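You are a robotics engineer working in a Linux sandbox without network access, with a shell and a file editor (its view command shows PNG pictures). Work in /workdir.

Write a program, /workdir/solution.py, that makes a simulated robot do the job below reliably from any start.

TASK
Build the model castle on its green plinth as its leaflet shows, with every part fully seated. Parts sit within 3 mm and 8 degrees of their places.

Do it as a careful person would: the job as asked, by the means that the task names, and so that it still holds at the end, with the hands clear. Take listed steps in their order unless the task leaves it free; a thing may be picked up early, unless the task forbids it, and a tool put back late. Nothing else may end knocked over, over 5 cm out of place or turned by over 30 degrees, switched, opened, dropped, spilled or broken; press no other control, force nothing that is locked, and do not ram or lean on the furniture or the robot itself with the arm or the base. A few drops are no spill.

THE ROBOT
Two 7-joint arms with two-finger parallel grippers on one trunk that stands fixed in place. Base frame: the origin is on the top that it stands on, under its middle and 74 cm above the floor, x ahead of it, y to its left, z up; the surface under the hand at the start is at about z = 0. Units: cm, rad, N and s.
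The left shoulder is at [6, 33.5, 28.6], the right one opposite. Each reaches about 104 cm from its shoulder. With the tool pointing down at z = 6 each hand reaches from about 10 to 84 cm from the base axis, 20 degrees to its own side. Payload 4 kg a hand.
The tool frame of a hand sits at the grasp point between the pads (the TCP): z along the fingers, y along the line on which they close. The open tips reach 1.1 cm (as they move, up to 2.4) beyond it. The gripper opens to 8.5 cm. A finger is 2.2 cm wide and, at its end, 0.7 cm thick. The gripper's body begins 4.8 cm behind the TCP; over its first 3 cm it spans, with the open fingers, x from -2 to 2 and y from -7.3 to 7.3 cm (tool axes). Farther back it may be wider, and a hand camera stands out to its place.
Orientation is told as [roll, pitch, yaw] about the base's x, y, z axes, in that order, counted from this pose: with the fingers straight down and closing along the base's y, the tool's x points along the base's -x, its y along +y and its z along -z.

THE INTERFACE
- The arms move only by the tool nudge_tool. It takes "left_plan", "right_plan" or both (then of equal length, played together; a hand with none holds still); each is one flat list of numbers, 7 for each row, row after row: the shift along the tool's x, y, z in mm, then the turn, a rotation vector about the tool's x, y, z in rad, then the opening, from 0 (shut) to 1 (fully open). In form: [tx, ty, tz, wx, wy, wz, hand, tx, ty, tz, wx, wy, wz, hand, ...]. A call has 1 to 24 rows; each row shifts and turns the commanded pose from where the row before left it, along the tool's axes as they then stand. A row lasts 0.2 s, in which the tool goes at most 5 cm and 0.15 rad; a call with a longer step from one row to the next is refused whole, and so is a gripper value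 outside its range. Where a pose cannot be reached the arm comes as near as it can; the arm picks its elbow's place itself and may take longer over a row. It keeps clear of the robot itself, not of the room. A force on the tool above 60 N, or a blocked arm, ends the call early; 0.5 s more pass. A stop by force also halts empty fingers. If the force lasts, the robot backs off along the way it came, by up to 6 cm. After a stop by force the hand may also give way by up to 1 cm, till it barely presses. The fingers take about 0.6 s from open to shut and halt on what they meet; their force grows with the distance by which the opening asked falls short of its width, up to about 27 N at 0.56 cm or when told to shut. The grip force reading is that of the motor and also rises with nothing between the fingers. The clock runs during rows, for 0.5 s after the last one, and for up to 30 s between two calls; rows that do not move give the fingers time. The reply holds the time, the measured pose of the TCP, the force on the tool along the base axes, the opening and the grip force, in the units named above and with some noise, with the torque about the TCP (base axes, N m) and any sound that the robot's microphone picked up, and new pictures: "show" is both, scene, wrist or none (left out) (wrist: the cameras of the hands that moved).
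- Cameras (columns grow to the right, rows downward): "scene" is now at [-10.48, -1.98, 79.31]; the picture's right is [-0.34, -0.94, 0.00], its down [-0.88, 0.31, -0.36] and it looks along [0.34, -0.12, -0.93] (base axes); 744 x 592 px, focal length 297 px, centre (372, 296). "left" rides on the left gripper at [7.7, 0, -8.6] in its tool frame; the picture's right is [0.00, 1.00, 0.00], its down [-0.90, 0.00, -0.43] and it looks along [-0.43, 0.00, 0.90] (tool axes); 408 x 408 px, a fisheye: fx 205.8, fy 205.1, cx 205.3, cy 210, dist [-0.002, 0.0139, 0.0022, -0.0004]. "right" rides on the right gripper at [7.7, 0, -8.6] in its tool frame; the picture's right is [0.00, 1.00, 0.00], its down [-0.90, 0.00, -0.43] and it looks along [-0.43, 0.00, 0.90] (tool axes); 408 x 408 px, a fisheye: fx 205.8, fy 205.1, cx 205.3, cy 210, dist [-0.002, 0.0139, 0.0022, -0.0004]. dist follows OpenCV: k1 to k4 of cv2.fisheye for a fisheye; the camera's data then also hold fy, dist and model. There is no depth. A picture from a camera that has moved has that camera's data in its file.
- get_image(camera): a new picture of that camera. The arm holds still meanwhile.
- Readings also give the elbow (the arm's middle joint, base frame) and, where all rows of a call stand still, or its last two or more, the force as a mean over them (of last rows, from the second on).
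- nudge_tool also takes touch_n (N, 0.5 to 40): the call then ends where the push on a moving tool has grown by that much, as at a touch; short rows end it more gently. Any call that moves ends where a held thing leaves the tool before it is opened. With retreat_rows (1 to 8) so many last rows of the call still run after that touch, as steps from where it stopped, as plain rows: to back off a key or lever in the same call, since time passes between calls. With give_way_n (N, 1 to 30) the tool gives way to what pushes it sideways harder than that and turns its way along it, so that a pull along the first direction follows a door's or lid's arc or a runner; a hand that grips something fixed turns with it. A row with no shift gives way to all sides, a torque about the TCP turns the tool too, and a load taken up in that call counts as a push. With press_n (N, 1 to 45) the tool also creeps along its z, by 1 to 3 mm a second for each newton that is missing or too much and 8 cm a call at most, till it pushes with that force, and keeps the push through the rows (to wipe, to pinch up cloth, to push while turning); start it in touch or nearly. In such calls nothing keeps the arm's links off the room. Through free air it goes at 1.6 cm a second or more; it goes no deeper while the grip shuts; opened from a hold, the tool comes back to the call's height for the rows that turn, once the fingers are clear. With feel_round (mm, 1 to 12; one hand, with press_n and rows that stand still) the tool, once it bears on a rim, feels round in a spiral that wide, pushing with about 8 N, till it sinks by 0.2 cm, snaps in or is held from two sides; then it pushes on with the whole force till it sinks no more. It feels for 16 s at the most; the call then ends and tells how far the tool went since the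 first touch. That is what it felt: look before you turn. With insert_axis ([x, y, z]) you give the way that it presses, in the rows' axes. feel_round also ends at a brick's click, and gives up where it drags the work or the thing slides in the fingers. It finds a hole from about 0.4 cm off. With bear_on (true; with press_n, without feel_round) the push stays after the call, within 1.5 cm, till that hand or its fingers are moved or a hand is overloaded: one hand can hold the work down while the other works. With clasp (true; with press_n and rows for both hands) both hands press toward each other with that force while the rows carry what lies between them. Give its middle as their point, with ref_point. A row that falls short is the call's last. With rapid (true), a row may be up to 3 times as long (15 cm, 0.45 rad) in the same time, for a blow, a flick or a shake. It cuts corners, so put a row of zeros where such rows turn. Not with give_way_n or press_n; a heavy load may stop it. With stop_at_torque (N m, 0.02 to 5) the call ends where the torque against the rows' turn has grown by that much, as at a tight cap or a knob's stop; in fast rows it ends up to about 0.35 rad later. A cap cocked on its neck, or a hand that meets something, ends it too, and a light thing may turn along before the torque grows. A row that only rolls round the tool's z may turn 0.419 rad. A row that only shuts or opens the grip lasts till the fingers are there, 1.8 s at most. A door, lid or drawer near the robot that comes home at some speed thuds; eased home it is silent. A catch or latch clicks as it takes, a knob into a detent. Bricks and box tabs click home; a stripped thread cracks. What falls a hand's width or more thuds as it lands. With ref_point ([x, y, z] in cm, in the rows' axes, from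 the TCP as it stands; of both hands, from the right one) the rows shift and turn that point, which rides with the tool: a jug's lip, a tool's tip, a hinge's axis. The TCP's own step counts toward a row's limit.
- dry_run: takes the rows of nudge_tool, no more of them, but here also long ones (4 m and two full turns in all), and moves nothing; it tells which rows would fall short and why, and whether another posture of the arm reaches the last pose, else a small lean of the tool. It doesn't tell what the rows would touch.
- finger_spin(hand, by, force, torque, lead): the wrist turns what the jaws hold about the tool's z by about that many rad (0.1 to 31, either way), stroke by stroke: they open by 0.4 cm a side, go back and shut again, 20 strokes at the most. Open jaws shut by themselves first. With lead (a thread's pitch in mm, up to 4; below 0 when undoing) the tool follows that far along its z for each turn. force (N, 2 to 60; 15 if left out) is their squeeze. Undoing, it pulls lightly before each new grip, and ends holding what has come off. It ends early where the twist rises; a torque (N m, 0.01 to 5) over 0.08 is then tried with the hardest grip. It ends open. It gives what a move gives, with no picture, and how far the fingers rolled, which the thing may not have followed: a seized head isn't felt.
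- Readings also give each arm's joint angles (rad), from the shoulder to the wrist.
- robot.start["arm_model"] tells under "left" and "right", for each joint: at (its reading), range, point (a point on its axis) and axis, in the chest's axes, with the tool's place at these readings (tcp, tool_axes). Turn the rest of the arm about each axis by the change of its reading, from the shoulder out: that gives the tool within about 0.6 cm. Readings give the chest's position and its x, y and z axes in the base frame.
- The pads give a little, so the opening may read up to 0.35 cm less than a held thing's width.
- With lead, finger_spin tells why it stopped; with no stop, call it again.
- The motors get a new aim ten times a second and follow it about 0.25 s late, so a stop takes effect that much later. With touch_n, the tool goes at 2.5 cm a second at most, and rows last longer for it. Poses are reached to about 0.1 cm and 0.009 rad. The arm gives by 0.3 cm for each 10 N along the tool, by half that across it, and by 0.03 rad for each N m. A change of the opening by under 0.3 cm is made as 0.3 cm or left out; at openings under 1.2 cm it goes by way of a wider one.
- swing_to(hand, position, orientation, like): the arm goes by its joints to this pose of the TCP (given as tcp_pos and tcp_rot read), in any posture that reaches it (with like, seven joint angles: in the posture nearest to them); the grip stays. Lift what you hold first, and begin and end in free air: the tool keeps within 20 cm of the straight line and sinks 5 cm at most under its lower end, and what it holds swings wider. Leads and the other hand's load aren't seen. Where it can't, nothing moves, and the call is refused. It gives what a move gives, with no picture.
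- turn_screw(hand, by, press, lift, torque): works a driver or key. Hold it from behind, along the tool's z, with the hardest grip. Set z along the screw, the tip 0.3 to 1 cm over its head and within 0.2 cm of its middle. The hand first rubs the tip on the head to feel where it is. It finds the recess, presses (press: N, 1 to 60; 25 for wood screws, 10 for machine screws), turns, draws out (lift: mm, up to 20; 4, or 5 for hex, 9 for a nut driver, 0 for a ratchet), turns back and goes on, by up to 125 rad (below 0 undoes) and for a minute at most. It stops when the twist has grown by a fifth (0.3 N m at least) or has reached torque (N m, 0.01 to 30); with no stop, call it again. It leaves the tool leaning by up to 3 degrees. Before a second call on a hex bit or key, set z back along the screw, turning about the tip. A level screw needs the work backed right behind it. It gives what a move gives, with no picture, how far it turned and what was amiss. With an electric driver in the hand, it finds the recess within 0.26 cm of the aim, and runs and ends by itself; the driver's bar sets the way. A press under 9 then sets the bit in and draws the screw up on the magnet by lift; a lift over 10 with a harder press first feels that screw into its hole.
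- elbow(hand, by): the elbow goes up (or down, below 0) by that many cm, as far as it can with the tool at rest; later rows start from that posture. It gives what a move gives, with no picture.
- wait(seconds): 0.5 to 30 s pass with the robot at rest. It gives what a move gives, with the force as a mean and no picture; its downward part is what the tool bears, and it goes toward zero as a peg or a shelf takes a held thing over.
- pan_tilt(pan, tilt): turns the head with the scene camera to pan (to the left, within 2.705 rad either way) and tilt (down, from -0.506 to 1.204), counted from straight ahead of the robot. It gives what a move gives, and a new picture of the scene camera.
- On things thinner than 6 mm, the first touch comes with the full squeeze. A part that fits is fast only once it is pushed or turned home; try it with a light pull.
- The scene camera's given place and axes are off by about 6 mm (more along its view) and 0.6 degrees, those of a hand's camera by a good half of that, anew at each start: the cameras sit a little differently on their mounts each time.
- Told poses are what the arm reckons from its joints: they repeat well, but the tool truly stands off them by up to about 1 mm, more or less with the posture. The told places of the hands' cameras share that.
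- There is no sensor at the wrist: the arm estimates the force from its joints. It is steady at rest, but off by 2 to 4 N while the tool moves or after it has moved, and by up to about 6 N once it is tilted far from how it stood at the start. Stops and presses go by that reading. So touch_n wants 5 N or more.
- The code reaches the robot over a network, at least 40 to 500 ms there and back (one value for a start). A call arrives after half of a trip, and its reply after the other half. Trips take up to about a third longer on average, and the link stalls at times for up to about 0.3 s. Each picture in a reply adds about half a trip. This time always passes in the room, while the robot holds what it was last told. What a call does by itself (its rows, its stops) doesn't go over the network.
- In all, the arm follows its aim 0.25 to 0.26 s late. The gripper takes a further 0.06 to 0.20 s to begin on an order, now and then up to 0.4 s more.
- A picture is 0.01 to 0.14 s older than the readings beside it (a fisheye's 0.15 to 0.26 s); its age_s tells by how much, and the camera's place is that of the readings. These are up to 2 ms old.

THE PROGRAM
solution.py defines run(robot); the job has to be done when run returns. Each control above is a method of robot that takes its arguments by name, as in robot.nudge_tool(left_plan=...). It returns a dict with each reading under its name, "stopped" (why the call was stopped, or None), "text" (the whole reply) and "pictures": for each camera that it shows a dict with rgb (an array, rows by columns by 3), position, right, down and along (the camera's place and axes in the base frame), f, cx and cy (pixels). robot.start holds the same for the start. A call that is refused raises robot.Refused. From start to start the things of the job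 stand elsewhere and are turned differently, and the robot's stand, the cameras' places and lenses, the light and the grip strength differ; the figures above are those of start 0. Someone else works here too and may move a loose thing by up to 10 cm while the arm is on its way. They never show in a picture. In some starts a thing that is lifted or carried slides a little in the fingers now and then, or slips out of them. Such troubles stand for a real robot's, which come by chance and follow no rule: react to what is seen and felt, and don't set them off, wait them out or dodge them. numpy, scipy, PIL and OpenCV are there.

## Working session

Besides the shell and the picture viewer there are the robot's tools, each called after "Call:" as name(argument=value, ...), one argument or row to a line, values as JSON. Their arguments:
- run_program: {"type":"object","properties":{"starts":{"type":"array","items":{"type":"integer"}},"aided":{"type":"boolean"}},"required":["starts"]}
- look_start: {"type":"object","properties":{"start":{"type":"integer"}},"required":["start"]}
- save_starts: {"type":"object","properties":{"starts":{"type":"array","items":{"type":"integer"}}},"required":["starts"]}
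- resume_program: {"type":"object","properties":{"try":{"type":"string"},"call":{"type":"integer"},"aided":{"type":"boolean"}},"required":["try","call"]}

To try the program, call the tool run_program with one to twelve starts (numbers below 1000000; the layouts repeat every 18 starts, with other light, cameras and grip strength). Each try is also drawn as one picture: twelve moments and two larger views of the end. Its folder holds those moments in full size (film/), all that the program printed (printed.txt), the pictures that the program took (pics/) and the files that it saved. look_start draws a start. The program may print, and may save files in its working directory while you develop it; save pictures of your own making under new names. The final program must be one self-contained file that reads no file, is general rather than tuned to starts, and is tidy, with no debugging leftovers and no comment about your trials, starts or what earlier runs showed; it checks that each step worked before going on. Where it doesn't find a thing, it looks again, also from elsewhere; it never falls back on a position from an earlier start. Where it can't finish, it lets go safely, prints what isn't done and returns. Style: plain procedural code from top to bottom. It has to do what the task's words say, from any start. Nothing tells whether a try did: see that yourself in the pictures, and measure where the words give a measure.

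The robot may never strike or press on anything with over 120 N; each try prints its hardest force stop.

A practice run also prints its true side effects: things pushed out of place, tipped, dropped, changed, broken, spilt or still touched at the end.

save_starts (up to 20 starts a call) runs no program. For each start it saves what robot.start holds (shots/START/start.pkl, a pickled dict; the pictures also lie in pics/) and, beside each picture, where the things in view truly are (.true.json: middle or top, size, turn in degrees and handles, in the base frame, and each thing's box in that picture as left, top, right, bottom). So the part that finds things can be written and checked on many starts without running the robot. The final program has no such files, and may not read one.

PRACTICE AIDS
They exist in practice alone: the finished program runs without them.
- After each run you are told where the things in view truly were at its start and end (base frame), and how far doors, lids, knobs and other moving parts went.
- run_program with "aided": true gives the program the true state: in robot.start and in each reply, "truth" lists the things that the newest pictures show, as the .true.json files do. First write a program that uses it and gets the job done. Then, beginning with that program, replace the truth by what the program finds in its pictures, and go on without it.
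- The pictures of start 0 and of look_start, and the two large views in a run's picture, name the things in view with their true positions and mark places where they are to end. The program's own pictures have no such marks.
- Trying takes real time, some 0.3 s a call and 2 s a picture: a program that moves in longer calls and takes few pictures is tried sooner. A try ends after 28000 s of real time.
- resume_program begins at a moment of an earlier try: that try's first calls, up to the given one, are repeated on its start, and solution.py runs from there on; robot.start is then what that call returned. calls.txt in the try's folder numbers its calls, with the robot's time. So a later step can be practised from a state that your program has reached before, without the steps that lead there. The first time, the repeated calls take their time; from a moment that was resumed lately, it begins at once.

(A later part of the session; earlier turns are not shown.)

```bash
cd /workdir; cat src/70_handling.py src/90_main.py
```

```text
# ---------------------------------------------------------------- keeping track of the parts

def loose_parts():
    return [p for p in S.parts if not any(p is q for q in (*S.built.values(), *S.held.values()))]


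def holder_of(part):
    return next((hand for hand in HANDS if S.held[hand] is part), None)


def lose(part, where):
    part.pose, part.last_seen, part.views, part.searches = None, where, [], 0


def note_holder(part):
    """Where a part that can't stand alone is seen standing, there is its holder."""
    for holder in S.holders:
        if holder.part is part and abs(part.pose[2, 2]) > 0.9:
            foot = apply(part.pose, UP * part.shape.middle[2]) * (1, 1, 0)
            holder.pose = shift(*foot + UP * ground(foot)) @ turn(z=np.arctan2(part.pose[1, 0], part.pose[0, 0]))


def things_near(point, without):
    """The shapes and poses of what may hide something at a point."""
    return [(p.shape, p.pose) for p in S.parts + S.holders
            if p is not without and p.pose is not None and norm(centre(p) - point) < 14]


def views_round(hand, point, count=3, turn_by=0.0, out=11.0, height=23.0):
    """Close views of a point from several sides."""
    park(OTHER[hand])
    views, toward = [], np.arctan2(*(tool(hand)[:2, 3] - point[:2])[::-1]) + turn_by
    for k in range(count):
        for aside, far, up in ((0, out, 0), (0.6, out, 0), (-0.6, out, 0), (0, 4, 2), (0, out, 7)):
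            angle = toward + 2 * np.pi * k / count + aside
            eye = np.r_[point[:2] + far * np.array([np.cos(angle), np.sin(angle)]), height + up]
            view = look_from(hand, eye, point)
            if view:
                views.append(view)
                break
    return views


def recheck(views, point):
    """Fits the loose parts round a point anew; one that the views don't confirm counts as lost."""
    for part in loose_parts():
        if part.pose is not None and norm(centre(part) - point) < 15:
            seen, others = nearest_views(views, centre(part), 7), things_near(centre(part), part)
            if len(seen) >= 2:
                again = Record(**vars(part))
                best_fit(again, [part.pose], seen, others)
                rate(again, seen, others)
                dbg('recheck', part.name, part.rating, again.rating, again.support, centre(again) - centre(part), truth_error(part))
                if again.rating < 0.72 * min(part.rating, 0.7):
                    lose(part, centre(part))
                elif norm(centre(again) - centre(part)) > 0.3:
                    part.pose, part.views = again.pose, []


def adopt(lost, found, views):
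    """Gives lost parts the poses of those that were found."""
    for find in found:
        if find.rating > LEAST_RATING:
            part = next(p for p in lost if p.pose is None and p.name == find.name)
            part.pose, part.rating, part.support = find.pose, find.rating, find.support
            part.views = nearest_views(views, centre(part), 4)
            note_holder(part)


def find_lost(part):
    """Looks for a part whose place is unknown: where it was last seen, then all over the table."""
    part.searches += 1
    if part.searches <= 2 and part.last_seen is not None:
        spot = part.last_seen * (1, 1, 0)
        hand = HANDS[int(spot[1] < 0) ^ (part.searches == 2)]
        if S.built and part.searches == 1 and norm(spot - S.plinth[:3, 3]) < 20:
            check_castle(hand, S.built)
        views = views_round(hand, spot, 5, part.searches, height=26)
        recheck(views, spot)
        corner, size = spot[:2] - 20, (40, 40)
    else:
        views = view_table(offset=(-3, 7)[part.searches % 2])
        corner, size = S.plinth[:2, 3] - TABLE_SIZE[::-1] / 2, TABLE_SIZE[::-1]
    lost, known = [p for p in loose_parts() if p.pose is None], [p for p in S.parts if p.pose is not None]
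    found = find_parts(Counter(p.name for p in lost), views, corner, size, known) if views else []
    dbg('search', part.searches, [(f.name, f.rating, centre(f), truth_error(f)) for f in found])
    adopt(lost, found, views)


def inspect(hand, part):
    """Looks closely at a part and at what stands round it."""
    middle = centre(part)
    views = views_round(hand, middle)
    recheck(views, middle)
    if part.pose is not None:
        part.views = views + part.views[:4]
        polish(part, part.views, things_near(middle, part))
        at_rest = settled(part.shape, part.pose)
        if distance(part.shape, part.pose, at_rest) < 0.25:
            part.pose = at_rest
        note_holder(part)
        dbg('inspected', part.name, len(views), part.rating, part.support, centre(part) - middle, truth_error(part))


# ---------------------------------------------------------------- taking and leaving

# How a part may have slid between the pads: along the tool's x and z, and turned about its y.
SLIDES = sorted(product((0, 0.5, -0.5), (0, 0.5, 1.0, -0.4), (0, 0.17, -0.17, 0.35, -0.35)), key=np.count_nonzero)[:40]
LOOSE_HOLD = (0.3, 0.04, 0.3, 0.006, 0.1, 0.008), (6, 5, 4, 3, 2, 2)


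def fit_hold(hand, views, slides, spread, reaches):
    """Fits a held part, which the pads leave free to slide and to turn about their axis; gives its pose."""
    part, at = S.held[hand], tool(hand)
    others = things_near(centre(part), part)
    fits = [fit_pose(part.shape, at @ shift(x=x, z=z) @ turn(y=angle) @ part.as_taken, views, spread, reaches, others,
                     axes=at[:3, :3]) for x, z, angle in slides]
    return max(fits, key=lambda fit: fit.support + 0.3 * coloured(part.shape, fit.pose, views, others))


def refine_hold(hand, view):
    """Corrects a held part's place by the hand's own view, which tells little about depth and tilt.

    Tells whether the part looks as if it had slid.
    """
    part, at = S.held[hand], tool(hand)
    part.pose = at @ part.as_taken
    near = fit_hold(hand, [view], SLIDES[:1], (0.1, 0.04, 0.015, 0.004, 0.015, 0.005), (4, 3, 2, 2))
    free = fit_hold(hand, [view], SLIDES[:9], *LOOSE_HOLD)
    apart = np.median(norm(project(view, apply(free.pose, part.shape.skin)) - project(view, apply(near.pose, part.shape.skin))))
    dbg('hold', part.name, near.support, free.support, apart, (inv(at) @ near.pose)[:3, 3] - part.as_taken[:3, 3], truth_error(part, near.pose), show=(view, [(part.shape, near.pose), (part.shape, free.pose)]))
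    part.pose, part.in_hand = near.pose, inv(at) @ near.pose
    return apart > 2 and free.support > 1.25 * near.support


def measure_hold(hand, views):
    """Finds a held part by views from both hands; tells whether it has slid."""
    part, at = S.held[hand], tool(hand)
    part.pose = at @ part.as_taken
    fit = fit_hold(hand, views, SLIDES, *LOOSE_HOLD)
    slid = distance(part.shape, fit.pose, part.pose) > 0.25
    dbg('SLID' if slid else 'measured', fit.support, distance(part.shape, fit.pose, part.pose), truth_error(part), truth_error(part, fit.pose), show=(views[-1], [(part.shape, part.pose), (part.shape, fit.pose)]))
    if slid:
        part.pose, part.as_taken = fit.pose, inv(at) @ fit.pose
        part.grip = Record(pose=inv(part.as_taken), width=opening(hand))
    part.in_hand = part.as_taken
    return slid


def side_view(hand):
    """A view of a held part from the other hand, as nearly along the line between the pads as can be; or None."""
    at, target = tool(hand), centre(S.held[hand])
    toward = unit((6, -SIDE[hand] * 33, target[2]) - target)
    ways = [unit(np.array([np.cos(a), np.sin(a), rise])) for a in np.arange(16) * np.pi / 8 for rise in (0.45, 0.8)]
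    for way in sorted(ways, key=lambda way: -abs(way @ at[:3, 1]) - 0.3 * way @ toward):
        sight = np.linspace(target + 3 * way, target + 20 * way, 18)
        if abs(way @ at[:3, 1]) > 0.45 and box_gap(hand_boxes(opening(hand))[-3:], at, sight) > 1:
            view = look_from(OTHER[hand], sight[-1], target)
            if view:
                return view
    return None


def feel_toward(hand, goal, step=0.2):
    """Moves slowly till the tool meets something; tells how far it stayed short of the goal."""
    play(hand, line(S.command[hand], goal, step=step), touch_n=6)
    return norm(tool(hand)[:3, 3] - goal[:3, 3])


def close_on(hand, part, grip):
    """Goes from the stand-off to a grip on a part and shuts the fingers."""
    start, goal = S.command[hand], part.pose @ grip.pose
    move(hand, goal @ shift(z=-STAND_OFF * 0.8))
    short = feel_toward(hand, goal, step=0.45)
    if short < 0.35:
        set_fingers(hand, 0)
    dbg('closed', short, bool(S.reading['stopped']), opening(hand), grip.width, S.reading[hand + '_force'])
    if short >= 0.35 or abs(opening(hand) - grip.width + 0.05) > min(0.4, grip.width * 0.3):
        set_fingers(hand, max(grip.width + LET_GO, opening(hand) + 0.4))
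        move(hand, start, step=1.5)
        raise Trouble(f"the {hand} hand did not get hold of the {part.name}")
    off = inv(tool(hand)) @ goal
    part.in_hand = part.as_taken = shift(x=off[0, 3], z=off[2, 3]) @ turn(y=rotvec(off)[1]) @ inv(grip.pose)
    S.held[hand], part.grip, part.views, part.failures = part, grip, [], 0


def take(part, pick):
    """Picks a part up."""
    hand, goal = pick.hand, part.pose @ pick.pose
    park(OTHER[hand])
    set_fingers(hand, pick.width + pick.play)
    travel(hand, goal @ shift(z=-STAND_OFF), [goal, shift(z=STAND_OFF) @ goal], margin=min(pick.margin, 1.0))
    view, others = photograph(hand), things_near(centre(part), part)
    now = fit_pose(part.shape, part.pose, [view], (0.15, 0.15, 0.01, 0.005, 0.005, 0.03), (6, 4, 3, 2), others)
    colour = coloured(part.shape, now.pose, [view], others)
    dbg('before grip', now.support, colour, apply(now.pose, part.shape.middle) - centre(part), truth_error(part, now.pose), show=(view, [(part.shape, now.pose)]))
    if now.support + 0.3 * colour < 0.6 * min(part.rating, 0.7) or distance(part.shape, now.pose, part.pose) > 0.5:
        part.views = []
        raise Trouble(f"the {part.name} is not where it was seen")
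    part.pose = by_pennant(part, now.pose, [view])
    try:
        close_on(hand, part, pick)
    except Trouble:
        part.views = []
        S.dead_ends.append((hand, goal @ shift(z=-STAND_OFF)))
        raise
    move(hand, shift(z=STAND_OFF) @ S.command[hand], step=1.0)


def let_go(hand, wider):
    """Opens the fingers and draws them back."""
    set_fingers(hand, opening(hand) + wider)
    S.held[hand] = None
    move(hand, S.command[hand] @ shift(z=-STAND_OFF), step=1.5)


def carry_over(hand, part, pose, height):
    """Brings a held part to some height over a pose."""
    park(OTHER[hand])
    goal = pose @ inv(part.in_hand)
    travel(hand, shift(z=height) @ goal, [goal, goal @ shift(z=-STAND_OFF)], margin=1.0)


def set_down(hand, part, pose):
    """Sets a held part on the table."""
    carry_over(hand, part, pose, STAND_OFF)
    feel_toward(hand, shift(z=-0.6) @ pose @ inv(part.in_hand), step=0.3)
    part.pose = settled(part.shape, tool(hand) @ part.in_hand)
    let_go(hand, PLAY)


def lay_aside(hand):
    """Puts a held part down on a free spot just as it hangs, with the tool pointing down."""
    part = S.held[hand]
    for spot in free_spots(part):
        at = pointing_down(spot[:3, 3], np.arctan2(spot[1, 0], spot[0, 0]))
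        lowest = min(hovering(part.shape, at @ part.in_hand), ground_gap(hand_boxes(opening(hand)), at) - 0.3)
        at = shift(z=-lowest) @ at
        if find_route(hand, shift(z=STAND_OFF) @ at, [at], margin=1.0, tidy=False):
            return set_down(hand, part, at @ part.in_hand)
    go_home(hand)
    raise Trouble(f"there is no room for the {part.name}")


def hand_over(giver, part, grip, pose):
    """Passes a held part to the other hand."""
    taker = OTHER[giver]
    park(taker)
    goal = pose @ inv(part.in_hand)
    travel(giver, goal, [goal @ shift(z=-STAND_OFF)])
    part.pose = tool(giver) @ part.in_hand
    goal = part.pose @ grip.pose
    set_fingers(taker, grip.width + PLAY)
    travel(taker, goal @ shift(z=-STAND_OFF), [goal], margin=0.4)
    views = [photograph(giver), photograph(taker)]
    measure_hold(giver, views)
    part.pose = fit_pose(part.shape, part.pose, views, (0.15, 0.15, 0.15, 0.02, 0.02, 0.02), (4, 3, 2)).pose
    dbg('offered', truth_error(part), show=(views[1], [(part.shape, part.pose)]))
    close_on(taker, part, grip)
    let_go(giver, LET_GO)
    park(giver)


def recover():
    """After a mishap: backs the hands away from whatever they are near."""
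    S.command = {hand: tool(hand) for hand in HANDS}
    for hand in sorted(HANDS, key=lambda hand: S.held[hand] is not None):
        at = tool(hand)
        if box_gap(hand_boxes(opening(hand)), at, obstacles(hand)) < 2.5 or at[2, 3] < 14:
            feel_toward(hand, shift(z=STAND_OFF) @ at if S.held[hand] else at @ shift(z=-STAND_OFF), step=0.5)


# ---------------------------------------------------------------- seating a part

SEATED = 0.25  # how far over its seat a part may seem to be when it is down
SEARCH = [radius * np.array([np.cos(k * 2.4), np.sin(k * 2.4), 0]) for k, radius in enumerate([0, 0, *np.linspace(0.05, 0.15, 6)])]


def fit_plinth(views):
    return fit_pose(PLINTH, S.plinth, views, (0.2, 0.2, 0.015, 0.0005, 0.0005, 0.006), (6, 4, 3, 2),
                    things_near(S.plinth[:3, 3], None))


def sight_plinth(views):
    """Fits the plinth anew; the board that bears it is loose, and the castle goes with it."""
    fit = fit_plinth(views)
    drift = fit.pose @ inv(S.plinth)
    dbg('plinth', fit.support, fit.pose[:3, 3] - S.plinth[:3, 3], 1000 * rotvec(drift)[2])
    S.plinth = fit.pose
    for part in S.built.values():
        part.pose = drift @ part.pose


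def sight_seat(hand, step, from_aside=False):
    """Finds the held part and its seat in one view, so that the camera's errors are the same for both.

    Where the part may have slid, the other hand takes a second view.
    """
    view, below, part = photograph(hand), STEPS[step][1], S.held[hand]
    in_question = refine_hold(hand, view)
    sight_plinth([view])
    if below is not None:
        base = S.built[below]
        fit = fit_pose(base.shape, base.pose, [view], (0.05, 0.05, 0.015, 0.002, 0.002, 0.004), (3, 2, 2),
                       things_near(centre(base), base), prior=seat_of(below))
        dbg('base', fit.support, apply(fit.pose, base.shape.middle) - apply(seat_of(below), base.shape.middle))
        base.pose = fit.pose
    second = side_view(hand) if from_aside and (in_question or part.failures or part.name in HOLDERS) else None
    if second:
        second.told = S.plinth @ inv(fit_plinth([second]).pose) @ second.told
        slid = measure_hold(hand, [view, second])
        park(OTHER[hand])
        if slid and distance(part.shape, part.pose, tool(hand) @ part.planned) > 0.5:
            raise Trouble(f"the {part.name} has slid in the {hand} hand")


def insert(hand, part, step, spin):
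    """Lowers a held part into its seat, aiming by the hand's camera and by touch."""
    _, below, _, depth = STEPS[step]

    def aim(height, aside=0):
        return shift(*UP * height + aside) @ seat_of(step) @ spin @ inv(part.in_hand)

    def press(**options):
        play(hand, [S.command[hand]] * 3, press_n=12, insert_axis=(-tool(hand)[2, :3]).tolist(), **options)

    def over_seat():
        return apply(inv(seat_of(step)), (tool(hand) @ part.in_hand)[:3, 3])[2]

    skyline = max([PLINTH_TOP + 1] + [apply(p.pose, p.shape.skin)[:, 2].max() for p in S.built.values()])
    hover, part.planned = skyline + 2.5 - seat_of(step)[2, 3], part.in_hand
    carry_over(hand, part, seat_of(step) @ spin, hover)
    sight_seat(hand, step, from_aside=True)
    move(hand, aim(hover))
    height = depth
    for attempt, aside in enumerate(SEARCH if part.failures else SEARCH[:2]):
        if feel_toward(hand, aim(height + 0.7), step=0.5) > 0.4:
            break
        sight_seat(hand, step)
        move(hand, aim(height + 0.35, aside))
        feel_toward(hand, aim(-0.3, aside), step=0.15)
        dbg('touch', attempt, apply(inv(seat_of(step)), (tool(hand) @ part.in_hand)[:3, 3]), S.reading[hand + '_force'], bool(S.reading['stopped']), truth_error(part, None, step))
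        if over_seat() > depth + 0.35:
            break
        if over_seat() > SEATED - 0.1:
            press()
            dbg('pressed', over_seat(), S.reading[hand + '_force'], truth_error(part, None, step))
        if over_seat() > depth - 0.15 and below is None and attempt % 3 == 2:
            press(feel_round=2)
            dbg('felt', over_seat(), bool(S.reading['stopped']), truth_error(part, None, step))
        height = over_seat()
        if height < SEATED:
            part.pose, S.built[step] = seat_of(step), part
            let_go(hand, LET_GO)
            if astray(step, [photograph(hand)]) is not None:
                check_castle(hand, [step])
            return
        if abs(height - depth) < 0.2:  # it stands on the rim, which tells how far it sticks out of the fingers
            part.as_taken, height = inv(tool(hand)) @ shift(z=depth - height) @ tool(hand) @ part.as_taken, depth
    part.failures += 1
    feel_toward(hand, shift(z=hover - over_seat()) @ S.command[hand], step=0.5)
    raise Trouble(f"the {part.name} does not go in")


def astray(step, views):
    """Where the views show the part of a step if that is not its seat; else None."""
    part, seat = S.built[step], seat_of(step)
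    others = things_near(centre(part), part)
    seated = fit_pose(part.shape, seat, views, (0.05, 0.05, 0.02, 0.004, 0.004, 0.01), (3, 2, 2), others)
    starts = [seat, shift(z=0.6) @ seat] + [seat @ shift(z=0.3) @ turn(*lean) for lean in np.vstack([np.eye(3), -np.eye(3)]) * 0.12]
    spread, limit = ((0.08, 0.08, 0.3, 0.05, 0.05, 0.05), 0.28) if len(views) == 1 else ((0.3, 0.3, 0.3, 0.1, 0.1, 0.1), 0.35)
    free = max((fit_pose(part.shape, start, views, spread, (5, 4, 3, 2), others) for start in starts), key=lambda fit: fit.support)
    off = norm(apply(free.pose, part.shape.middle) - apply(seat, part.shape.middle))
    pennant = by_pennant(part, free.pose, views)
    twist = abs(rotvec(inv(seat) @ pennant)[2]) if part.shape.turns == 1 else 0
    dbg('seat', step, len(views), seated.support, free.support, off, distance(part.shape, free.pose, seat), coloured(part.shape, seat, views, others), twist, truth_error(part, None, step), show=(views[0], [(part.shape, seated.pose), (part.shape, free.pose)]))
    if seated.support < 0.2 or twist > 0.09 or off > limit and free.support > 1.1 * seated.support:
        return pennant
    return None


def unbuild(step):
    """Counts the part of a step, and all that rests on it, as loose again."""
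    part = S.built.pop(step)
    part.views = []
    for later in list(S.built):
        if later in S.built and STEPS[later][1] == step:
            unbuild(later)


def check_castle(hand, steps):
    """Looks at the castle from all round; parts that are not in their seats count as loose again.

    A part that bears another is partly hidden, and is in its seat if that one is.
    """
    views = views_round(hand, S.plinth[:3, 3] + 3 * UP, 4, out=14, height=27)
    if len(views) < 3:
        views += views_round(OTHER[hand], S.plinth[:3, 3] + 3 * UP, 4, out=14, height=27)
    sight_plinth(views)
    for step in sorted(steps, reverse=True):
        hidden = any(later > step and STEPS[later][1] in (step, STEPS[step][1] or -1) for later in S.built)
        pose = None if hidden or step not in S.built else astray(step, views)
        if pose is not None:
            dbg('UNSEATED', step)
            print(f"the {STEPS[step][0]} is not in its seat")
            S.built[step].pose = pose
            unbuild(step)


# ---------------------------------------------------------------- the job

def begin(robot):
    """Takes over the robot and what it tells of itself."""
    S.robot, S.reading = robot, robot.start
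    S.arm_model = {hand: {key: np.array(value) for key, value in robot.start["arm_model"][hand].items()}
                   for hand in HANDS}
    S.chest, S.robot_points = np.array(robot.start["chest position"]), robot_points()
    S.command = {hand: tool(hand) for hand in HANDS}
    S.camera_place = {hand: apply(inv(tool(hand)), robot.start["pictures"][hand]["position"]) for hand in HANDS}
    S.grip, S.held = dict.fromkeys(HANDS, 1.0), dict.fromkeys(HANDS)
    S.mount = {camera: np.eye(4) for camera in (*HANDS, "scene")}
    S.wood, S.parts, S.holders, S.built, S.dead_ends = {}, [], [], {}, []


def survey():
    """Finds the plinth and the leaflet, calibrates the cameras and gives views of the whole table."""
    for pans in ((0.3, -0.3), (0.0, 0.7, -0.7), (0.15, -0.15)):
        views = overview(pans)
        S.plinth = find_plinth(views)
        if S.plinth is not None:
            break
        for hand in HANDS:
            move(hand, shift(-4, SIDE[hand] * 4) @ S.command[hand])
    else:
        raise Trouble("the plinth was not found")
    S.leaflet = find_leaflet(views)
    close = []
    for hand in HANDS:
        park(OTHER[hand])
        close += view_plinth(hand)
    views = view_table()
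    park("left")
    views += overview((0.3, -0.3))
    S.plinth = find_plinth(close)
    calibrate(close + views)
    measure_wood(close + views)
    S.leaflet = find_leaflet(views)
    return close + views


def take_stock(views):
    """Finds all the parts of the kit."""
    S.parts = [Record(name=name, shape=SHAPES[name], pose=None, last_seen=None, searches=0) for name, *_ in STEPS]
    S.holders = [Record(shape=HOLDERS[p.name], pose=None, part=p) for p in S.parts if p.name in HOLDERS]
    found = find_parts(Counter(p.name for p in S.parts), views, S.plinth[:2, 3] - (32, 56), (66, 112))
    adopt(S.parts, found, views)
    dbg('stock', [round(f.rating, 2) for f in found])


def fetch(step):
    """Takes up a part for a step."""
    choices = [p for p in loose_parts() if p.name == STEPS[step][0] and p.pose is not None]
    plans = [(part, plan_pick(part, step)) for part in choices]
    plans = [(part, pick) for part, pick in plans if pick]
    if not plans:
        S.dead_ends = []
        for part in choices:
            inspect(HANDS[int(centre(part)[1] < 0)], part)
        raise Trouble(f"no {STEPS[step][0]} can be reached")
    part, pick = min(plans, key=lambda plan: plan[1].cost)
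    inspect(pick.hand, part)
    if to_look_for(step):
        return
    pick = plan_pick(part, step, pick.hand) if part.pose is not None else None
    if pick is None:
        raise Trouble(f"the {part.name} can't be taken")
    dbg('pick', pick.hand, pick.action, pick.width, pick.cost, pick.margin, slant(pick.pose), slant(part.pose @ pick.pose))
    take(part, pick)


def bring_on(hand, step):
    """Does the best thing that can be done with the part in a hand; one that keeps failing is gripped anew."""
    part = S.held[hand]
    regrip = part.failures >= (5 if part.name in HOLDERS else 2)
    for action, test in ways_on(part, step)[1]:
        how = None if action == "place" and regrip else test(hand, part.grip)
        if how is not None:
            dbg('action', action)
            if action == "place":
                return insert(hand, part, step, how)
            return set_down(hand, part, how) if action == "set down" else hand_over(hand, part, *how)
    dbg('action', 'aside')
    return lay_aside(hand)


def steps_left():
    return [step for step in range(len(STEPS)) if step not in S.built]


def to_look_for(step):
    """A lost part that is worth a search now, or None; one that a step needs is worth more searches."""
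    needed = not any(p.name == STEPS[step][0] and p.pose is not None for p in loose_parts())
    return next((p for p in loose_parts() if p.pose is None and p.searches < (5 if needed and p.name == STEPS[step][0] else 2)), None)


def work_on(step):
    """Does the next thing that a step of the leaflet needs."""
    hand, lost = next((hand for hand in HANDS if S.held[hand]), None), to_look_for(step)
    if hand:
        bring_on(hand, step)
    elif lost:
        find_lost(lost)
    else:
        fetch(step)
    if not steps_left():
        check_castle(hand, S.built)


def build():
    """Carries out the leaflet's steps in their order, trying again where something goes wrong."""
    tries = Counter()
    while steps_left() and tries[steps_left()[0]] < 24:
        step = steps_left()[0]
        if not tries[step]:
            dbg('STEP', step, STEPS[step][0])
            S.dead_ends = []
        tries[step] += 1
        try:
            work_on(step)
        except Trouble as trouble:
            print(f"{STEPS[step][0]}: {trouble}")
            with suppress(Trouble):
                recover()


def clear_away():
    """Puts down what a hand still holds and takes the hands away from the castle."""
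    for hand in HANDS * 2:
        with suppress(Trouble):
            recover()
            if S.held[hand]:
                lay_aside(hand)
            park(hand)


def run(robot):
    for shape in SHAPES.values():
        shape.templates, shape.grips = list(templates(shape)), grips(shape)
    begin(robot)
    try:
        take_stock(survey())
    except Trouble as trouble:
        print(f"Nothing is built: {trouble}")
        return
    build()
    clear_away()
    print("Not done: " + ", ".join(STEPS[step][0] for step in steps_left()) if steps_left() else "The castle is built.")
```

```bash
cd /workdir; cat src/60_planning.py; sed -n 1,184p src/10_shapes.py
```

```text
# ---------------------------------------------------------------- choosing grips

STAND_OFF = 5.0  # how far back along its fingers a hand waits before and after a grip
PLAY = 1.6  # how much wider than a part the fingers open to take it
LET_GO = 0.7  # and to leave it


def grips(shape):
    """Ways to hold a shape, the firm ones first: the tool's pose in the shape's frame and the width."""
    found = []
    for rank, (axis, width) in enumerate(shape.pinches):
        closing = np.eye(3)[axis]
        a, b = np.delete(np.eye(3), axis, 0)
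        middle = np.array([0, 0, width / 2 if axis == Z else shape.middle[2]])
        steps = np.arange(-90, 91)[:, None] * 0.1
        face = (middle + (steps * a)[:, None] + steps * b).reshape(-1, 3)
        face = face[np.logical_and(*[inside(shape.solids, face + closing * s * (width / 2 - 0.01)) for s in (1, -1)])]
        boxes = hand_boxes(width + 0.2)
        for angle in np.arange(24 // (shape.turns if axis == Z else 1)) * np.pi / 12:
            for y in (closing, -closing)[:2 if axis == Z or shape.turns == 1 else 1]:
                z = np.cos(angle) * a + np.sin(angle) * b
                x = np.cross(y, z)
                across, along = (face - face.mean(0)) @ x, (face - face.mean(0)) @ z
                for side, depth in product((0, 0.7, -0.7, 1.5, -1.5, 4, -4, 7, -7), (0.22, 0.5, 0.75, 1.1, 1.6, 2.3, 3.1)):
                    under = abs(across - side) < 1.1
                    tip = along[under].min(initial=99) + depth
                    pressed = under & (along < tip)
                    if (pressed & (abs(across - side) < 0.85)).sum() < 15:
                        continue
                    pose = frame(x, y, z, face.mean(0) + side * x + (tip - tip_reach(width)) * z)
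                    lever, spot = np.sqrt(face[pressed].var(0).sum()), face[pressed].mean(0)
                    cost = (0.1 * rank + 0.1 / min(lever, 0.85) + 0.15 / min(depth, 2.3) + 0.04 * norm(spot - middle)
                            + 0.2 * abs(across[pressed].mean() - side))
                    if box_gap(boxes, pose, shape.skin) > 0.05:
                        found.append(Record(pose=pose, width=width, cost=cost))
    return sorted(found, key=lambda grip: grip.cost)


def symmetries(shape):
    return [turn(z=2 * np.pi * k / shape.turns) for k in range(shape.turns)]


def slant(pose):
    """How far a tool's fingers are from pointing straight down."""
    return np.arccos(np.clip(-pose[2, 2], -1, 1))


def access(hand, part):
    """A test of whether a hand can come to a pose, open or shut there and leave, with the other one parked."""
    other = OTHER[hand]
    points = np.vstack([room_points([part]), arm_points(other, posture_at(other, PARKED_JOINTS), bare=True)])
    tree, known = cKDTree(points), {}

    def works(pose, width, wider, margin):
        boxes = hand_boxes(width, wider)
        back, lifted = pose @ shift(z=-STAND_OFF), shift(z=STAND_OFF) @ pose
        key = tuple(np.round(pose[:3] / (0.05, 0.05, 0.05, 4)).ravel())
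        if key not in known:
            known[key] = Record(near=points[tree.query_ball_point(apply(pose, (0, 0, -10)), 20)], reached=None)
        if known[key].reached is False or ground_gap(boxes, pose) < min(margin - 0.2, 0.18):
            return False
        if any(box_gap(boxes, p, known[key].near) < margin for p in (pose, pose @ shift(z=-2), back, lifted)):
            return False
        if known[key].reached is None:
            known[key].reached = not (dead_end(hand, back) or dead_end(hand, lifted)) and bool(
                reach(hand, back, tree, (pose, lifted)))
        return known[key].reached

    return works


def seat_of(step):
    """Where the part of a step belongs."""
    _, base, place, _ = STEPS[step]
    return (S.plinth if base is None else S.built[base].pose) @ place


def placing(works, part, step, grip, steepest):
    """The turn in which a part in this grip can be lowered into its seat, or None."""
    if slant(grip.pose) > steepest:
        return None
    for margin in (0.8, 0.2, 0.0)[:3 if holder_of(part) else 2]:
        for spin in symmetries(part.shape):
            if works(seat_of(step) @ spin @ grip.pose, grip.width, grip.width + LET_GO, margin):
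                return spin
    return None


def free_spots(part):
    """Poses in which a part could stand upright on level ground with room all round, the best first."""
    radius = norm(part.shape.skin[:, :2]).max()
    spots = np.array([on_table(u, v, 0) for u in np.arange(-44, 45, 2) for v in np.arange(-16, 21, 2)])
    rim = np.array([(x, y, 0) for x in (-1, 1) for y in (-1, 1)]) * (radius + 1)
    points = room_points([part])
    room = cKDTree(points[(points[:, 2] > BOARD_TOP) & (points[:, 2] < 20), :2]).query(spots[:, :2])[0] - radius
    shoulders = np.min([norm(spots - (6, SIDE[hand] * 33, 0)) for hand in HANDS], 0)
    level = np.ptp(ground(spots[:, None] + rim), axis=1) == 0
    cost = 0.05 * norm(spots - S.plinth[:3, 3]) - np.minimum(room, 7) - 0.4 * np.minimum(shoulders, 27)
    chosen = []
    for k in np.argsort(cost):
        if level[k] and room[k] > 1.5 and all(norm(spots[k] - spot) > 7 for spot in chosen):
            chosen.append(spots[k])
    return [shift(*spot + UP * ground(spot)) @ turn(z=k * np.pi / 4) for spot in chosen[:6] for k in range(8)]


def setting_down(works, spots, grip):
    """One of the poses in which a part in this grip can be stood on the table, or None."""
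    if slant(grip.pose) < 1.15:
        for pose in spots:
            if works(pose @ grip.pose, grip.width, grip.width + PLAY, 0.8):
                return pose
    return None


def hands_apart(giving, taking):
    """Whether two hands can hold a part in these grips at once, the second coming and the first leaving."""
    if giving.pose[:3, 2] @ taking.pose[:3, 2] > 0.3:
        return False
    points = apply(giving.pose, box_points(hand_boxes(giving.width, giving.width + LET_GO), 0.6))
    boxes = hand_boxes(taking.width, taking.width + PLAY)
    leaving, coming = -giving.pose[:3, 2], taking.pose[:3, 2]
    return all(box_gap(boxes, taking.pose, points + way * far) > 0.4
               for way, far in ((coming, 0), (coming, 1.5), (coming, 3), (leaving, 1.5), (leaving, 3)))


def meeting(part, holds):
    """A pose in free air at which both hands can hold a part, each with its tool as holds tells; or None."""
    points = room_points([part])
    tree = cKDTree(points)
    square = turn(*swing(unit(holds["right"][:3, 2] - holds["left"][:3, 2]), np.eye(3)[1]))
    beside = S.plinth[1, 3] - np.copysign(17, S.plinth[1, 3])
    for spot, yaw in product([(32, beside, 22), (32, 0, 30)], (0, 0.4, -0.4)):
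        poses = [shift(*spot) @ turn(z=yaw) @ turn(y=k * np.pi / 6) @ square @ shift(*-part.shape.middle) for k in range(12)]
        for pose in sorted(poses, key=lambda pose: sum(slant(pose @ hold) - (pose @ hold)[2, 0] / 3 for hold in holds.values())):
            arms = {}
            for hand, hold in holds.items():
                at, back = pose @ hold, pose @ hold @ shift(z=-STAND_OFF)
                if slant(at) < 1.8 and box_gap(hand_boxes(FULL_OPENING), at, points) > 2.5:
                    arms[hand] = not (dead_end(hand, at) or dead_end(hand, back)) and reach(hand, at, tree, [back])
            if len(arms) == 2 and all(arms.values()):
                return pose
    return None


def handing_over(hand, part, giving, receiving):
    """The other hand's grip and the pose at which it can take over a part in this grip, or None."""
    tries = 0
    for grip in receiving:
        for spin in symmetries(part.shape)[::max(part.shape.turns // 8, 1)]:
            taking = Record(pose=spin @ grip.pose, width=grip.width)
            if tries < 8 and hands_apart(giving, taking):
                tries += 1
                pose = meeting(part, {hand: giving.pose, OTHER[hand]: taking.pose})
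                if pose is not None:
                    return taking, pose
    return None


def ways_on(part, step):
    """What can be done with a part once it is held, from the best to the last resort.

    Each way is an action and a test that gives, for a hand and a grip, what the action needs, or None.
    """
    works, spots = {hand: access(hand, part) for hand in HANDS}, free_spots(part)
    stands = part.name not in HOLDERS

    def place(steepest):
        return lambda hand, grip: placing(works[hand], part, step, grip, steepest)

    def set_down(hand, grip):
        return setting_down(works[hand], spots, grip) if stands else None

    @cache
    def receiving(hand, straight):
        good = (g for g in part.shape.grips if (slant(g.pose) < 0.1) == straight and slant(g.pose) < 1.1
                and (place(0.6)(hand, g) is not None or set_down(hand, g) is not None))
        return list(islice(good, 6 if straight else 40))

    def hand_over(straight):
        return lambda hand, grip: handing_over(hand, part, grip, receiving(OTHER[hand], straight))

    return works, [("place", place(0.3)), ("set down", set_down), ("place", place(0.9)),
                   ("hand over", hand_over(True)), ("hand over", hand_over(False))]


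def plan_pick(part, step, at_hand=None):
    """The hand and the grip to take a part with, so that it can be brought on to its seat; or None."""
    works, ways = ways_on(part, step)
    picks = []
    for hand, grip, spin in product(HANDS, part.shape.grips, symmetries(part.shape)):
        pose = part.pose @ spin @ grip.pose
        if slant(pose) < 1.15:
            far = norm(pose[:2, 3] - (6, SIDE[hand] * 33))
            cost = grip.cost + 0.3 * slant(pose) + 0.6 * slant(grip.pose) + 0.003 * abs(far - 40) - 0.15 * (hand == at_hand)
            picks += [Record(hand=hand, grip=grip, spin=spin, pose=pose, play=play, margin=margin, cost=cost + extra)
                      for play, margin, extra in ((PLAY, 0.6, 0), (1.0, 0.35, 0.2), (0.7, 0.15, 1.0))]
    picks.sort(key=lambda pick: pick.cost)
    for last_resort in (False, True):
        for action, test in ways:
            dead_ends = set()
            for pick in picks:
                key, width = (pick.hand, id(pick.grip)), pick.grip.width
                if key in dead_ends or (pick.margin < 0.2 or pick.grip.cost > 1.0) != last_resort:
                    continue
                if action != "hand over" and slant(pick.grip.pose) > 1.15:
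                    continue
                if works[pick.hand](pick.pose, width, min(width + pick.play, FULL_OPENING), pick.margin):
                    if test(pick.hand, pick.grip) is not None:
                        return Record(hand=pick.hand, pose=pick.spin @ pick.grip.pose, width=width, play=pick.play,
                                      margin=pick.margin, action=action, cost=pick.grip.cost)
                    dead_ends.add(key)
    return None
# ---------------------------------------------------------------- shapes
# A shape is made of solids that are added or cut away in turn. Its origin is the middle of its
# underside. A solid is a square or round column, given by its levels: (z, length, width).

VOXEL = 0.1


def column(*levels, at=(0, 0), round=False, cut=False, pose=np.eye(4)):
    return Record(levels=np.array(levels, float), pose=shift(*at) @ pose, round=round, cut=cut)


def block(length, width, bottom, top, **options):
    return column((bottom, length, width), (top, length, width), **options)


def drum(*levels, **options):
    return column(*[(z, diameter, diameter) for z, diameter in levels], round=True, **options)


def merlons(places, length, width, bottom, rows=(0,), height=0.6):
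    return [block(length, width, bottom, bottom + height, at=(x, y)) for x in places for y in rows]


def inside(solids, points):
    result = np.zeros(points.shape[:-1], bool)
    for solid in solids:
        x, y, z = np.moveaxis(apply(inv(solid.pose), points), -1, 0)
        heights, lengths, widths = solid.levels.T
        u, v = 2 * x / np.interp(z, heights, lengths), 2 * y / np.interp(z, heights, widths)
        within = np.hypot(u, v) if solid.round else np.maximum(abs(u), abs(v))
        result[(within < 1) & (z > heights[0]) & (z < heights[-1])] = not solid.cut
    return result


def sharp_edges(solids, step):
    """Points along the real edges of a shape, with each edge's direction and its way out."""
    ends = []
    for solid in solids:
        if solid.round:
            angles = np.linspace(0, 2 * np.pi, max(8, int(np.pi * solid.levels[:, 1].max() / step)) + 1)
            outline = np.c_[np.cos(angles), np.sin(angles)] / (1 + np.cos(angles[1] / 2)) * 2
        else:
            outline = np.array([(1, 1), (-1, 1), (-1, -1), (1, -1), (1, 1)])
        rings = [apply(solid.pose, np.c_[outline * size / 2, np.full(len(outline), z)]) for z, *size in solid.levels]
        ends += [pair for ring in rings for pair in zip(ring, ring[1:])]
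        if not solid.round:
            ends += [pair for low, high in zip(rings, rings[1:]) for pair in zip(low[1:], high[1:])]
    points, along = [], []
    for a, b in ends:
        if norm(b - a) > 0.12:
            count = max(1, round(norm(b - a) / step))
            points += [a + (b - a) * (k + 0.5) / count for k in range(count)]
            along += [unit(b - a)] * count
    points, along = np.array(points), np.array(along)
    across = unit(np.cross(along, [0.31, 0.52, 0.8]))
    angles = np.linspace(0, 2 * np.pi, 24, endpoint=False)[:, None, None]
    probes = np.cos(angles) * across + np.sin(angles) * np.cross(along, across)
    filled = inside(solids, points + 0.08 * probes)
    share, out = filled.mean(0), -unit((probes * filled[..., None]).sum(0))
    real = (share > 0.05) & (share < 0.95) & (abs(share - 0.5) > 0.07)
    real[[pair[1] for pair in cKDTree(points).query_pairs(0.03)]] = False
    return points[real], along[real], out[real]


def round_sides(solids, step):
    """Heights on the round solids that stand on the shape's axis, with radius and its slope."""
    sides = []
    for solid in solids:
        if solid.round and not solid.cut and np.allclose(solid.pose, np.eye(4)):
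            for (z0, d0, _), (z1, d1, _) in zip(solid.levels, solid.levels[1:]):
                count = round((z1 - z0) / step)
                sides += [(z0 + (z1 - z0) * s, (d0 + (d1 - d0) * s) / 2, (d1 - d0) / (z1 - z0) / 2)
                          for s in (np.arange(count) + 0.5) / max(count, 1)]
    return np.array(sides).reshape(-1, 3)


def make_shape(solids, step=0.3, **facts):
    corners = np.vstack([apply(s.pose, [(length / 2 * x, width / 2 * y, z) for x in (-1, 1) for y in (-1, 1)])
                         for s in solids if not s.cut for z, length, width in s.levels])
    bounds = np.c_[corners.min(0), corners.max(0)]
    cells = np.stack(np.meshgrid(*[np.arange(a - VOXEL / 2, b + VOXEL, VOXEL) for a, b in bounds], indexing="ij"), -1)
    voxels = inside(solids, cells.astype(np.float32))
    surface = cells[voxels & ~ndimage.binary_erosion(voxels)]
    skin = surface[np.unique(np.round(surface / 0.4), axis=0, return_index=True)[1]]
    edges = sharp_edges(solids, step)
    return Record(solids=solids, bounds=bounds, middle=bounds.mean(1), voxels=voxels, edges=edges,
                  sides=round_sides(solids, step), skin=np.vstack([skin, edges[0]]), **facts)


def wall(length, count):
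    merlon = length / (2 * count - 1)
    return [block(length - 0.3, 1.2, 0, 0.6), block(length, 1.2, 0.6, 4.0),
            *merlons(np.linspace(merlon - length, length - merlon, count) / 2, merlon, 1.2, 4.0)]


def boss(bottom, **options):
    return drum((bottom, 3.1), (bottom + 0.65, 3.1), (bottom + 0.8, 2.8), **options)


ROUND = 24  # the turns that stand for a round part's symmetry
BOARD_MIDDLE, BOARD_SIZE, BOARD_TOP = np.array([0.0, 3.0]), np.array([76.0, 31.0]), 0.9
TABLE_SIZE = np.array([122.0, 84.0])
SHELF_FRONT, SHELF_UNDERSIDE = 20.5, 65.5  # a wall shelf hangs over the table behind the plinth
PLINTH_TOP = 2.2

PLINTH = make_shape([
    block(23, 15, -1.3, 0),
    block(16.88, 1.28, -0.6, 0, at=(0, 5.1), cut=True), block(4.08, 4.08, -0.6, 0, at=(0, 1.2), cut=True),
    block(11.08, 1.68, -0.6, 0, at=(0, -3.6), cut=True),
    *[block(1.28, 4.88, -0.6, 0, at=(x, 1.6), cut=True) for x in (-8, 8)],
    *[boss(0, at=(x, -3.6)) for x in (-8, 8)]], step=0.4)

LEAFLET = make_shape([block(42, 0.1, 0, 30.2)], step=1.0)
LEAFLET_LEAN, LEAFLET_FOOT = 0.523, 0.42

# The ways in which a part can rest, as turns from upright.
UPRIGHT, ON_FACE, ON_END, ON_HEAD = np.eye(4), turn(x=np.pi / 2), turn(y=np.pi / 2), turn(x=np.pi)
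X, Y, Z = range(3)

# turns: how many times a part looks the same in a full turn; pinches: axes and widths to hold it by.
SHAPES = {
    "short wall": make_shape(
        wall(5.1, 4), colour="grey", turns=2,
        rests=(UPRIGHT, ON_FACE, ON_END, ON_HEAD), pinches=((Y, 1.2), (X, 5.1), (Z, 4.6))),
    "long wall": make_shape(
        wall(17.1, 10), colour="grey", turns=2, rests=(UPRIGHT, ON_FACE, ON_HEAD), pinches=((Y, 1.2), (Z, 4.6))),
    "keep": make_shape(
        [block(4, 4, 0, 7.4), column((7.4, 3, 3), (8.05, 3, 3), (8.2, 2.7, 2.7)),
         *[block(0.4, 0.1, 4.65, 6.15, cut=True, pose=turn(z=k * np.pi / 2) @ shift(y=1.95)) for k in range(4)]],
        colour="grey", turns=4, rests=(UPRIGHT, ON_FACE, ON_HEAD), pinches=((Y, 4.0),)),
    "gate": make_shape(
        [block(11, 1.6, 0, 6), *merlons((-5.17, -3.9, 3.9, 5.17), 0.66, 1.6, 6),
         block(3.3, 1.6, 0, 2.55, cut=True), block(4.3, 0.5, 0, 6, cut=True),
         drum((-0.8, 3.3), (0.8, 3.3), cut=True, pose=shift(z=2.55) @ turn(x=np.pi / 2))],
        colour="grey", turns=2, rests=(UPRIGHT, ON_FACE), pinches=((Y, 1.6), (Z, 6.6))),
    "portcullis": make_shape(
        [block(4.2, 0.4, 0, 7.3), *[block(0.35, 0.4, 0, 0.5, at=(x, 0), cut=True) for x in np.arange(-2.5, 3) * 0.65]],
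        colour="black", turns=2, rests=(UPRIGHT, ON_FACE), pinches=((Y, 0.4), (X, 4.2))),
    "gatehouse top": make_shape(
        [block(6.2, 2.6, 0, 2.5), *merlons(np.linspace(-2.77, 2.77, 5), 0.66, 0.5, 2.5, rows=(-1.05, 1.05)),
         block(6.2, 1.7, 0, 0.8, cut=True), block(4.3, 0.5, 0.8, 2.2, cut=True)],
        colour="white", turns=2, rests=(UPRIGHT, ON_FACE, ON_END, ON_HEAD), pinches=((X, 6.2), (Y, 2.6), (Z, 3.1))),
    "tower foot": make_shape(
        [drum((0, 4.4), (3.6, 4.4)), boss(3.6), drum((0, 3.16), (3, 3.16), cut=True)],
        colour="grey", turns=ROUND, rests=(UPRIGHT, ON_FACE, ON_HEAD), pinches=((Y, 4.4),)),
    "turret": make_shape(
        [drum((0, 4.4), (2.8, 4.4), (3.2, 5), (3.6, 5)), boss(3.6), drum((0, 3.16), (3, 3.16), cut=True)],
        colour="white", turns=ROUND, rests=(UPRIGHT, ON_FACE, ON_HEAD), pinches=((Y, 5.0), (Y, 4.4))),
    "roof": make_shape(
        [drum((0, 4.8), (1, 4.8), (4.2, 0.1)), drum((0, 3.16), (0.9, 3.16), cut=True)],
        colour="blue", turns=ROUND, rests=(UPRIGHT, turn(x=2.2)), pinches=((Y, 4.8),)),
    "battlement": make_shape(
        [block(4.6, 4.6, 0, 1.3), *merlons((-1.97, -0.66, 0.66, 1.97), 0.66, 0.66, 1.3, rows=(-1.97, 1.97)),
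         *merlons((-1.97, 1.97), 0.66, 0.66, 1.3, rows=(-0.66, 0.66)), drum((1.3, 1.2), (2.7, 1.2)),
         drum((1.2, 0.6), (2.7, 0.6), cut=True), block(3.1, 3.1, 0, 0.8, cut=True)],
        colour="white", turns=4, rests=(UPRIGHT, ON_FACE, turn(x=2.75)), pinches=((Y, 4.6),)),
    "flag": make_shape(
        [drum((0, 0.5), (5.3, 0.5)),
         column((0.2, 1.4, 0.1), (2.15, 0.05, 0.1), pose=shift(z=4.3) @ turn(y=np.pi / 2))],
        step=0.2, colour="red", turns=1, rests=(UPRIGHT, ON_FACE), pinches=((Y, 0.5), (X, 0.5))),
}

# Parts that can't stand alone begin in holders.
HOLDERS = {"portcullis": make_shape([block(3.2, 1.6, 0, 1.3)]), "flag": make_shape([block(2.2, 2.2, 0, 1.5)])}

# The leaflet's steps in their order: the part, the earlier step that it goes on (None for the plinth),
# where its underside sits on that, and how far it slides into or over it.
STEPS = [
    ("short wall", None, shift(-8, 1.6, -0.6) @ turn(z=np.pi / 2), 0.6),
    ("short wall", None, shift(8, 1.6, -0.6) @ turn(z=np.pi / 2), 0.6),
    ("long wall", None, shift(0, 5.1, -0.6), 0.6),
    ("keep", None, shift(0, 1.2, -0.6), 0.6),
    ("gate", None, shift(0, -3.6, -0.6), 0.6),
    ("portcullis", 4, shift(), 6.0),
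    ("gatehouse top", 4, shift(z=5.2), 2.1),
    ("tower foot", None, shift(-8, -3.6, 0), 0.8),
    ("tower foot", None, shift(8, -3.6, 0), 0.8),
    ("turret", 7, shift(z=3.6), 0.8),
    ("turret", 8, shift(z=3.6), 0.8),
    ("roof", 9, shift(z=3.6), 0.8),
    ("roof", 10, shift(z=3.6), 0.8),
    ("battlement", 3, shift(z=7.4), 0.8),
    ("flag", 13, shift(z=1.2), 1.5),
]
```

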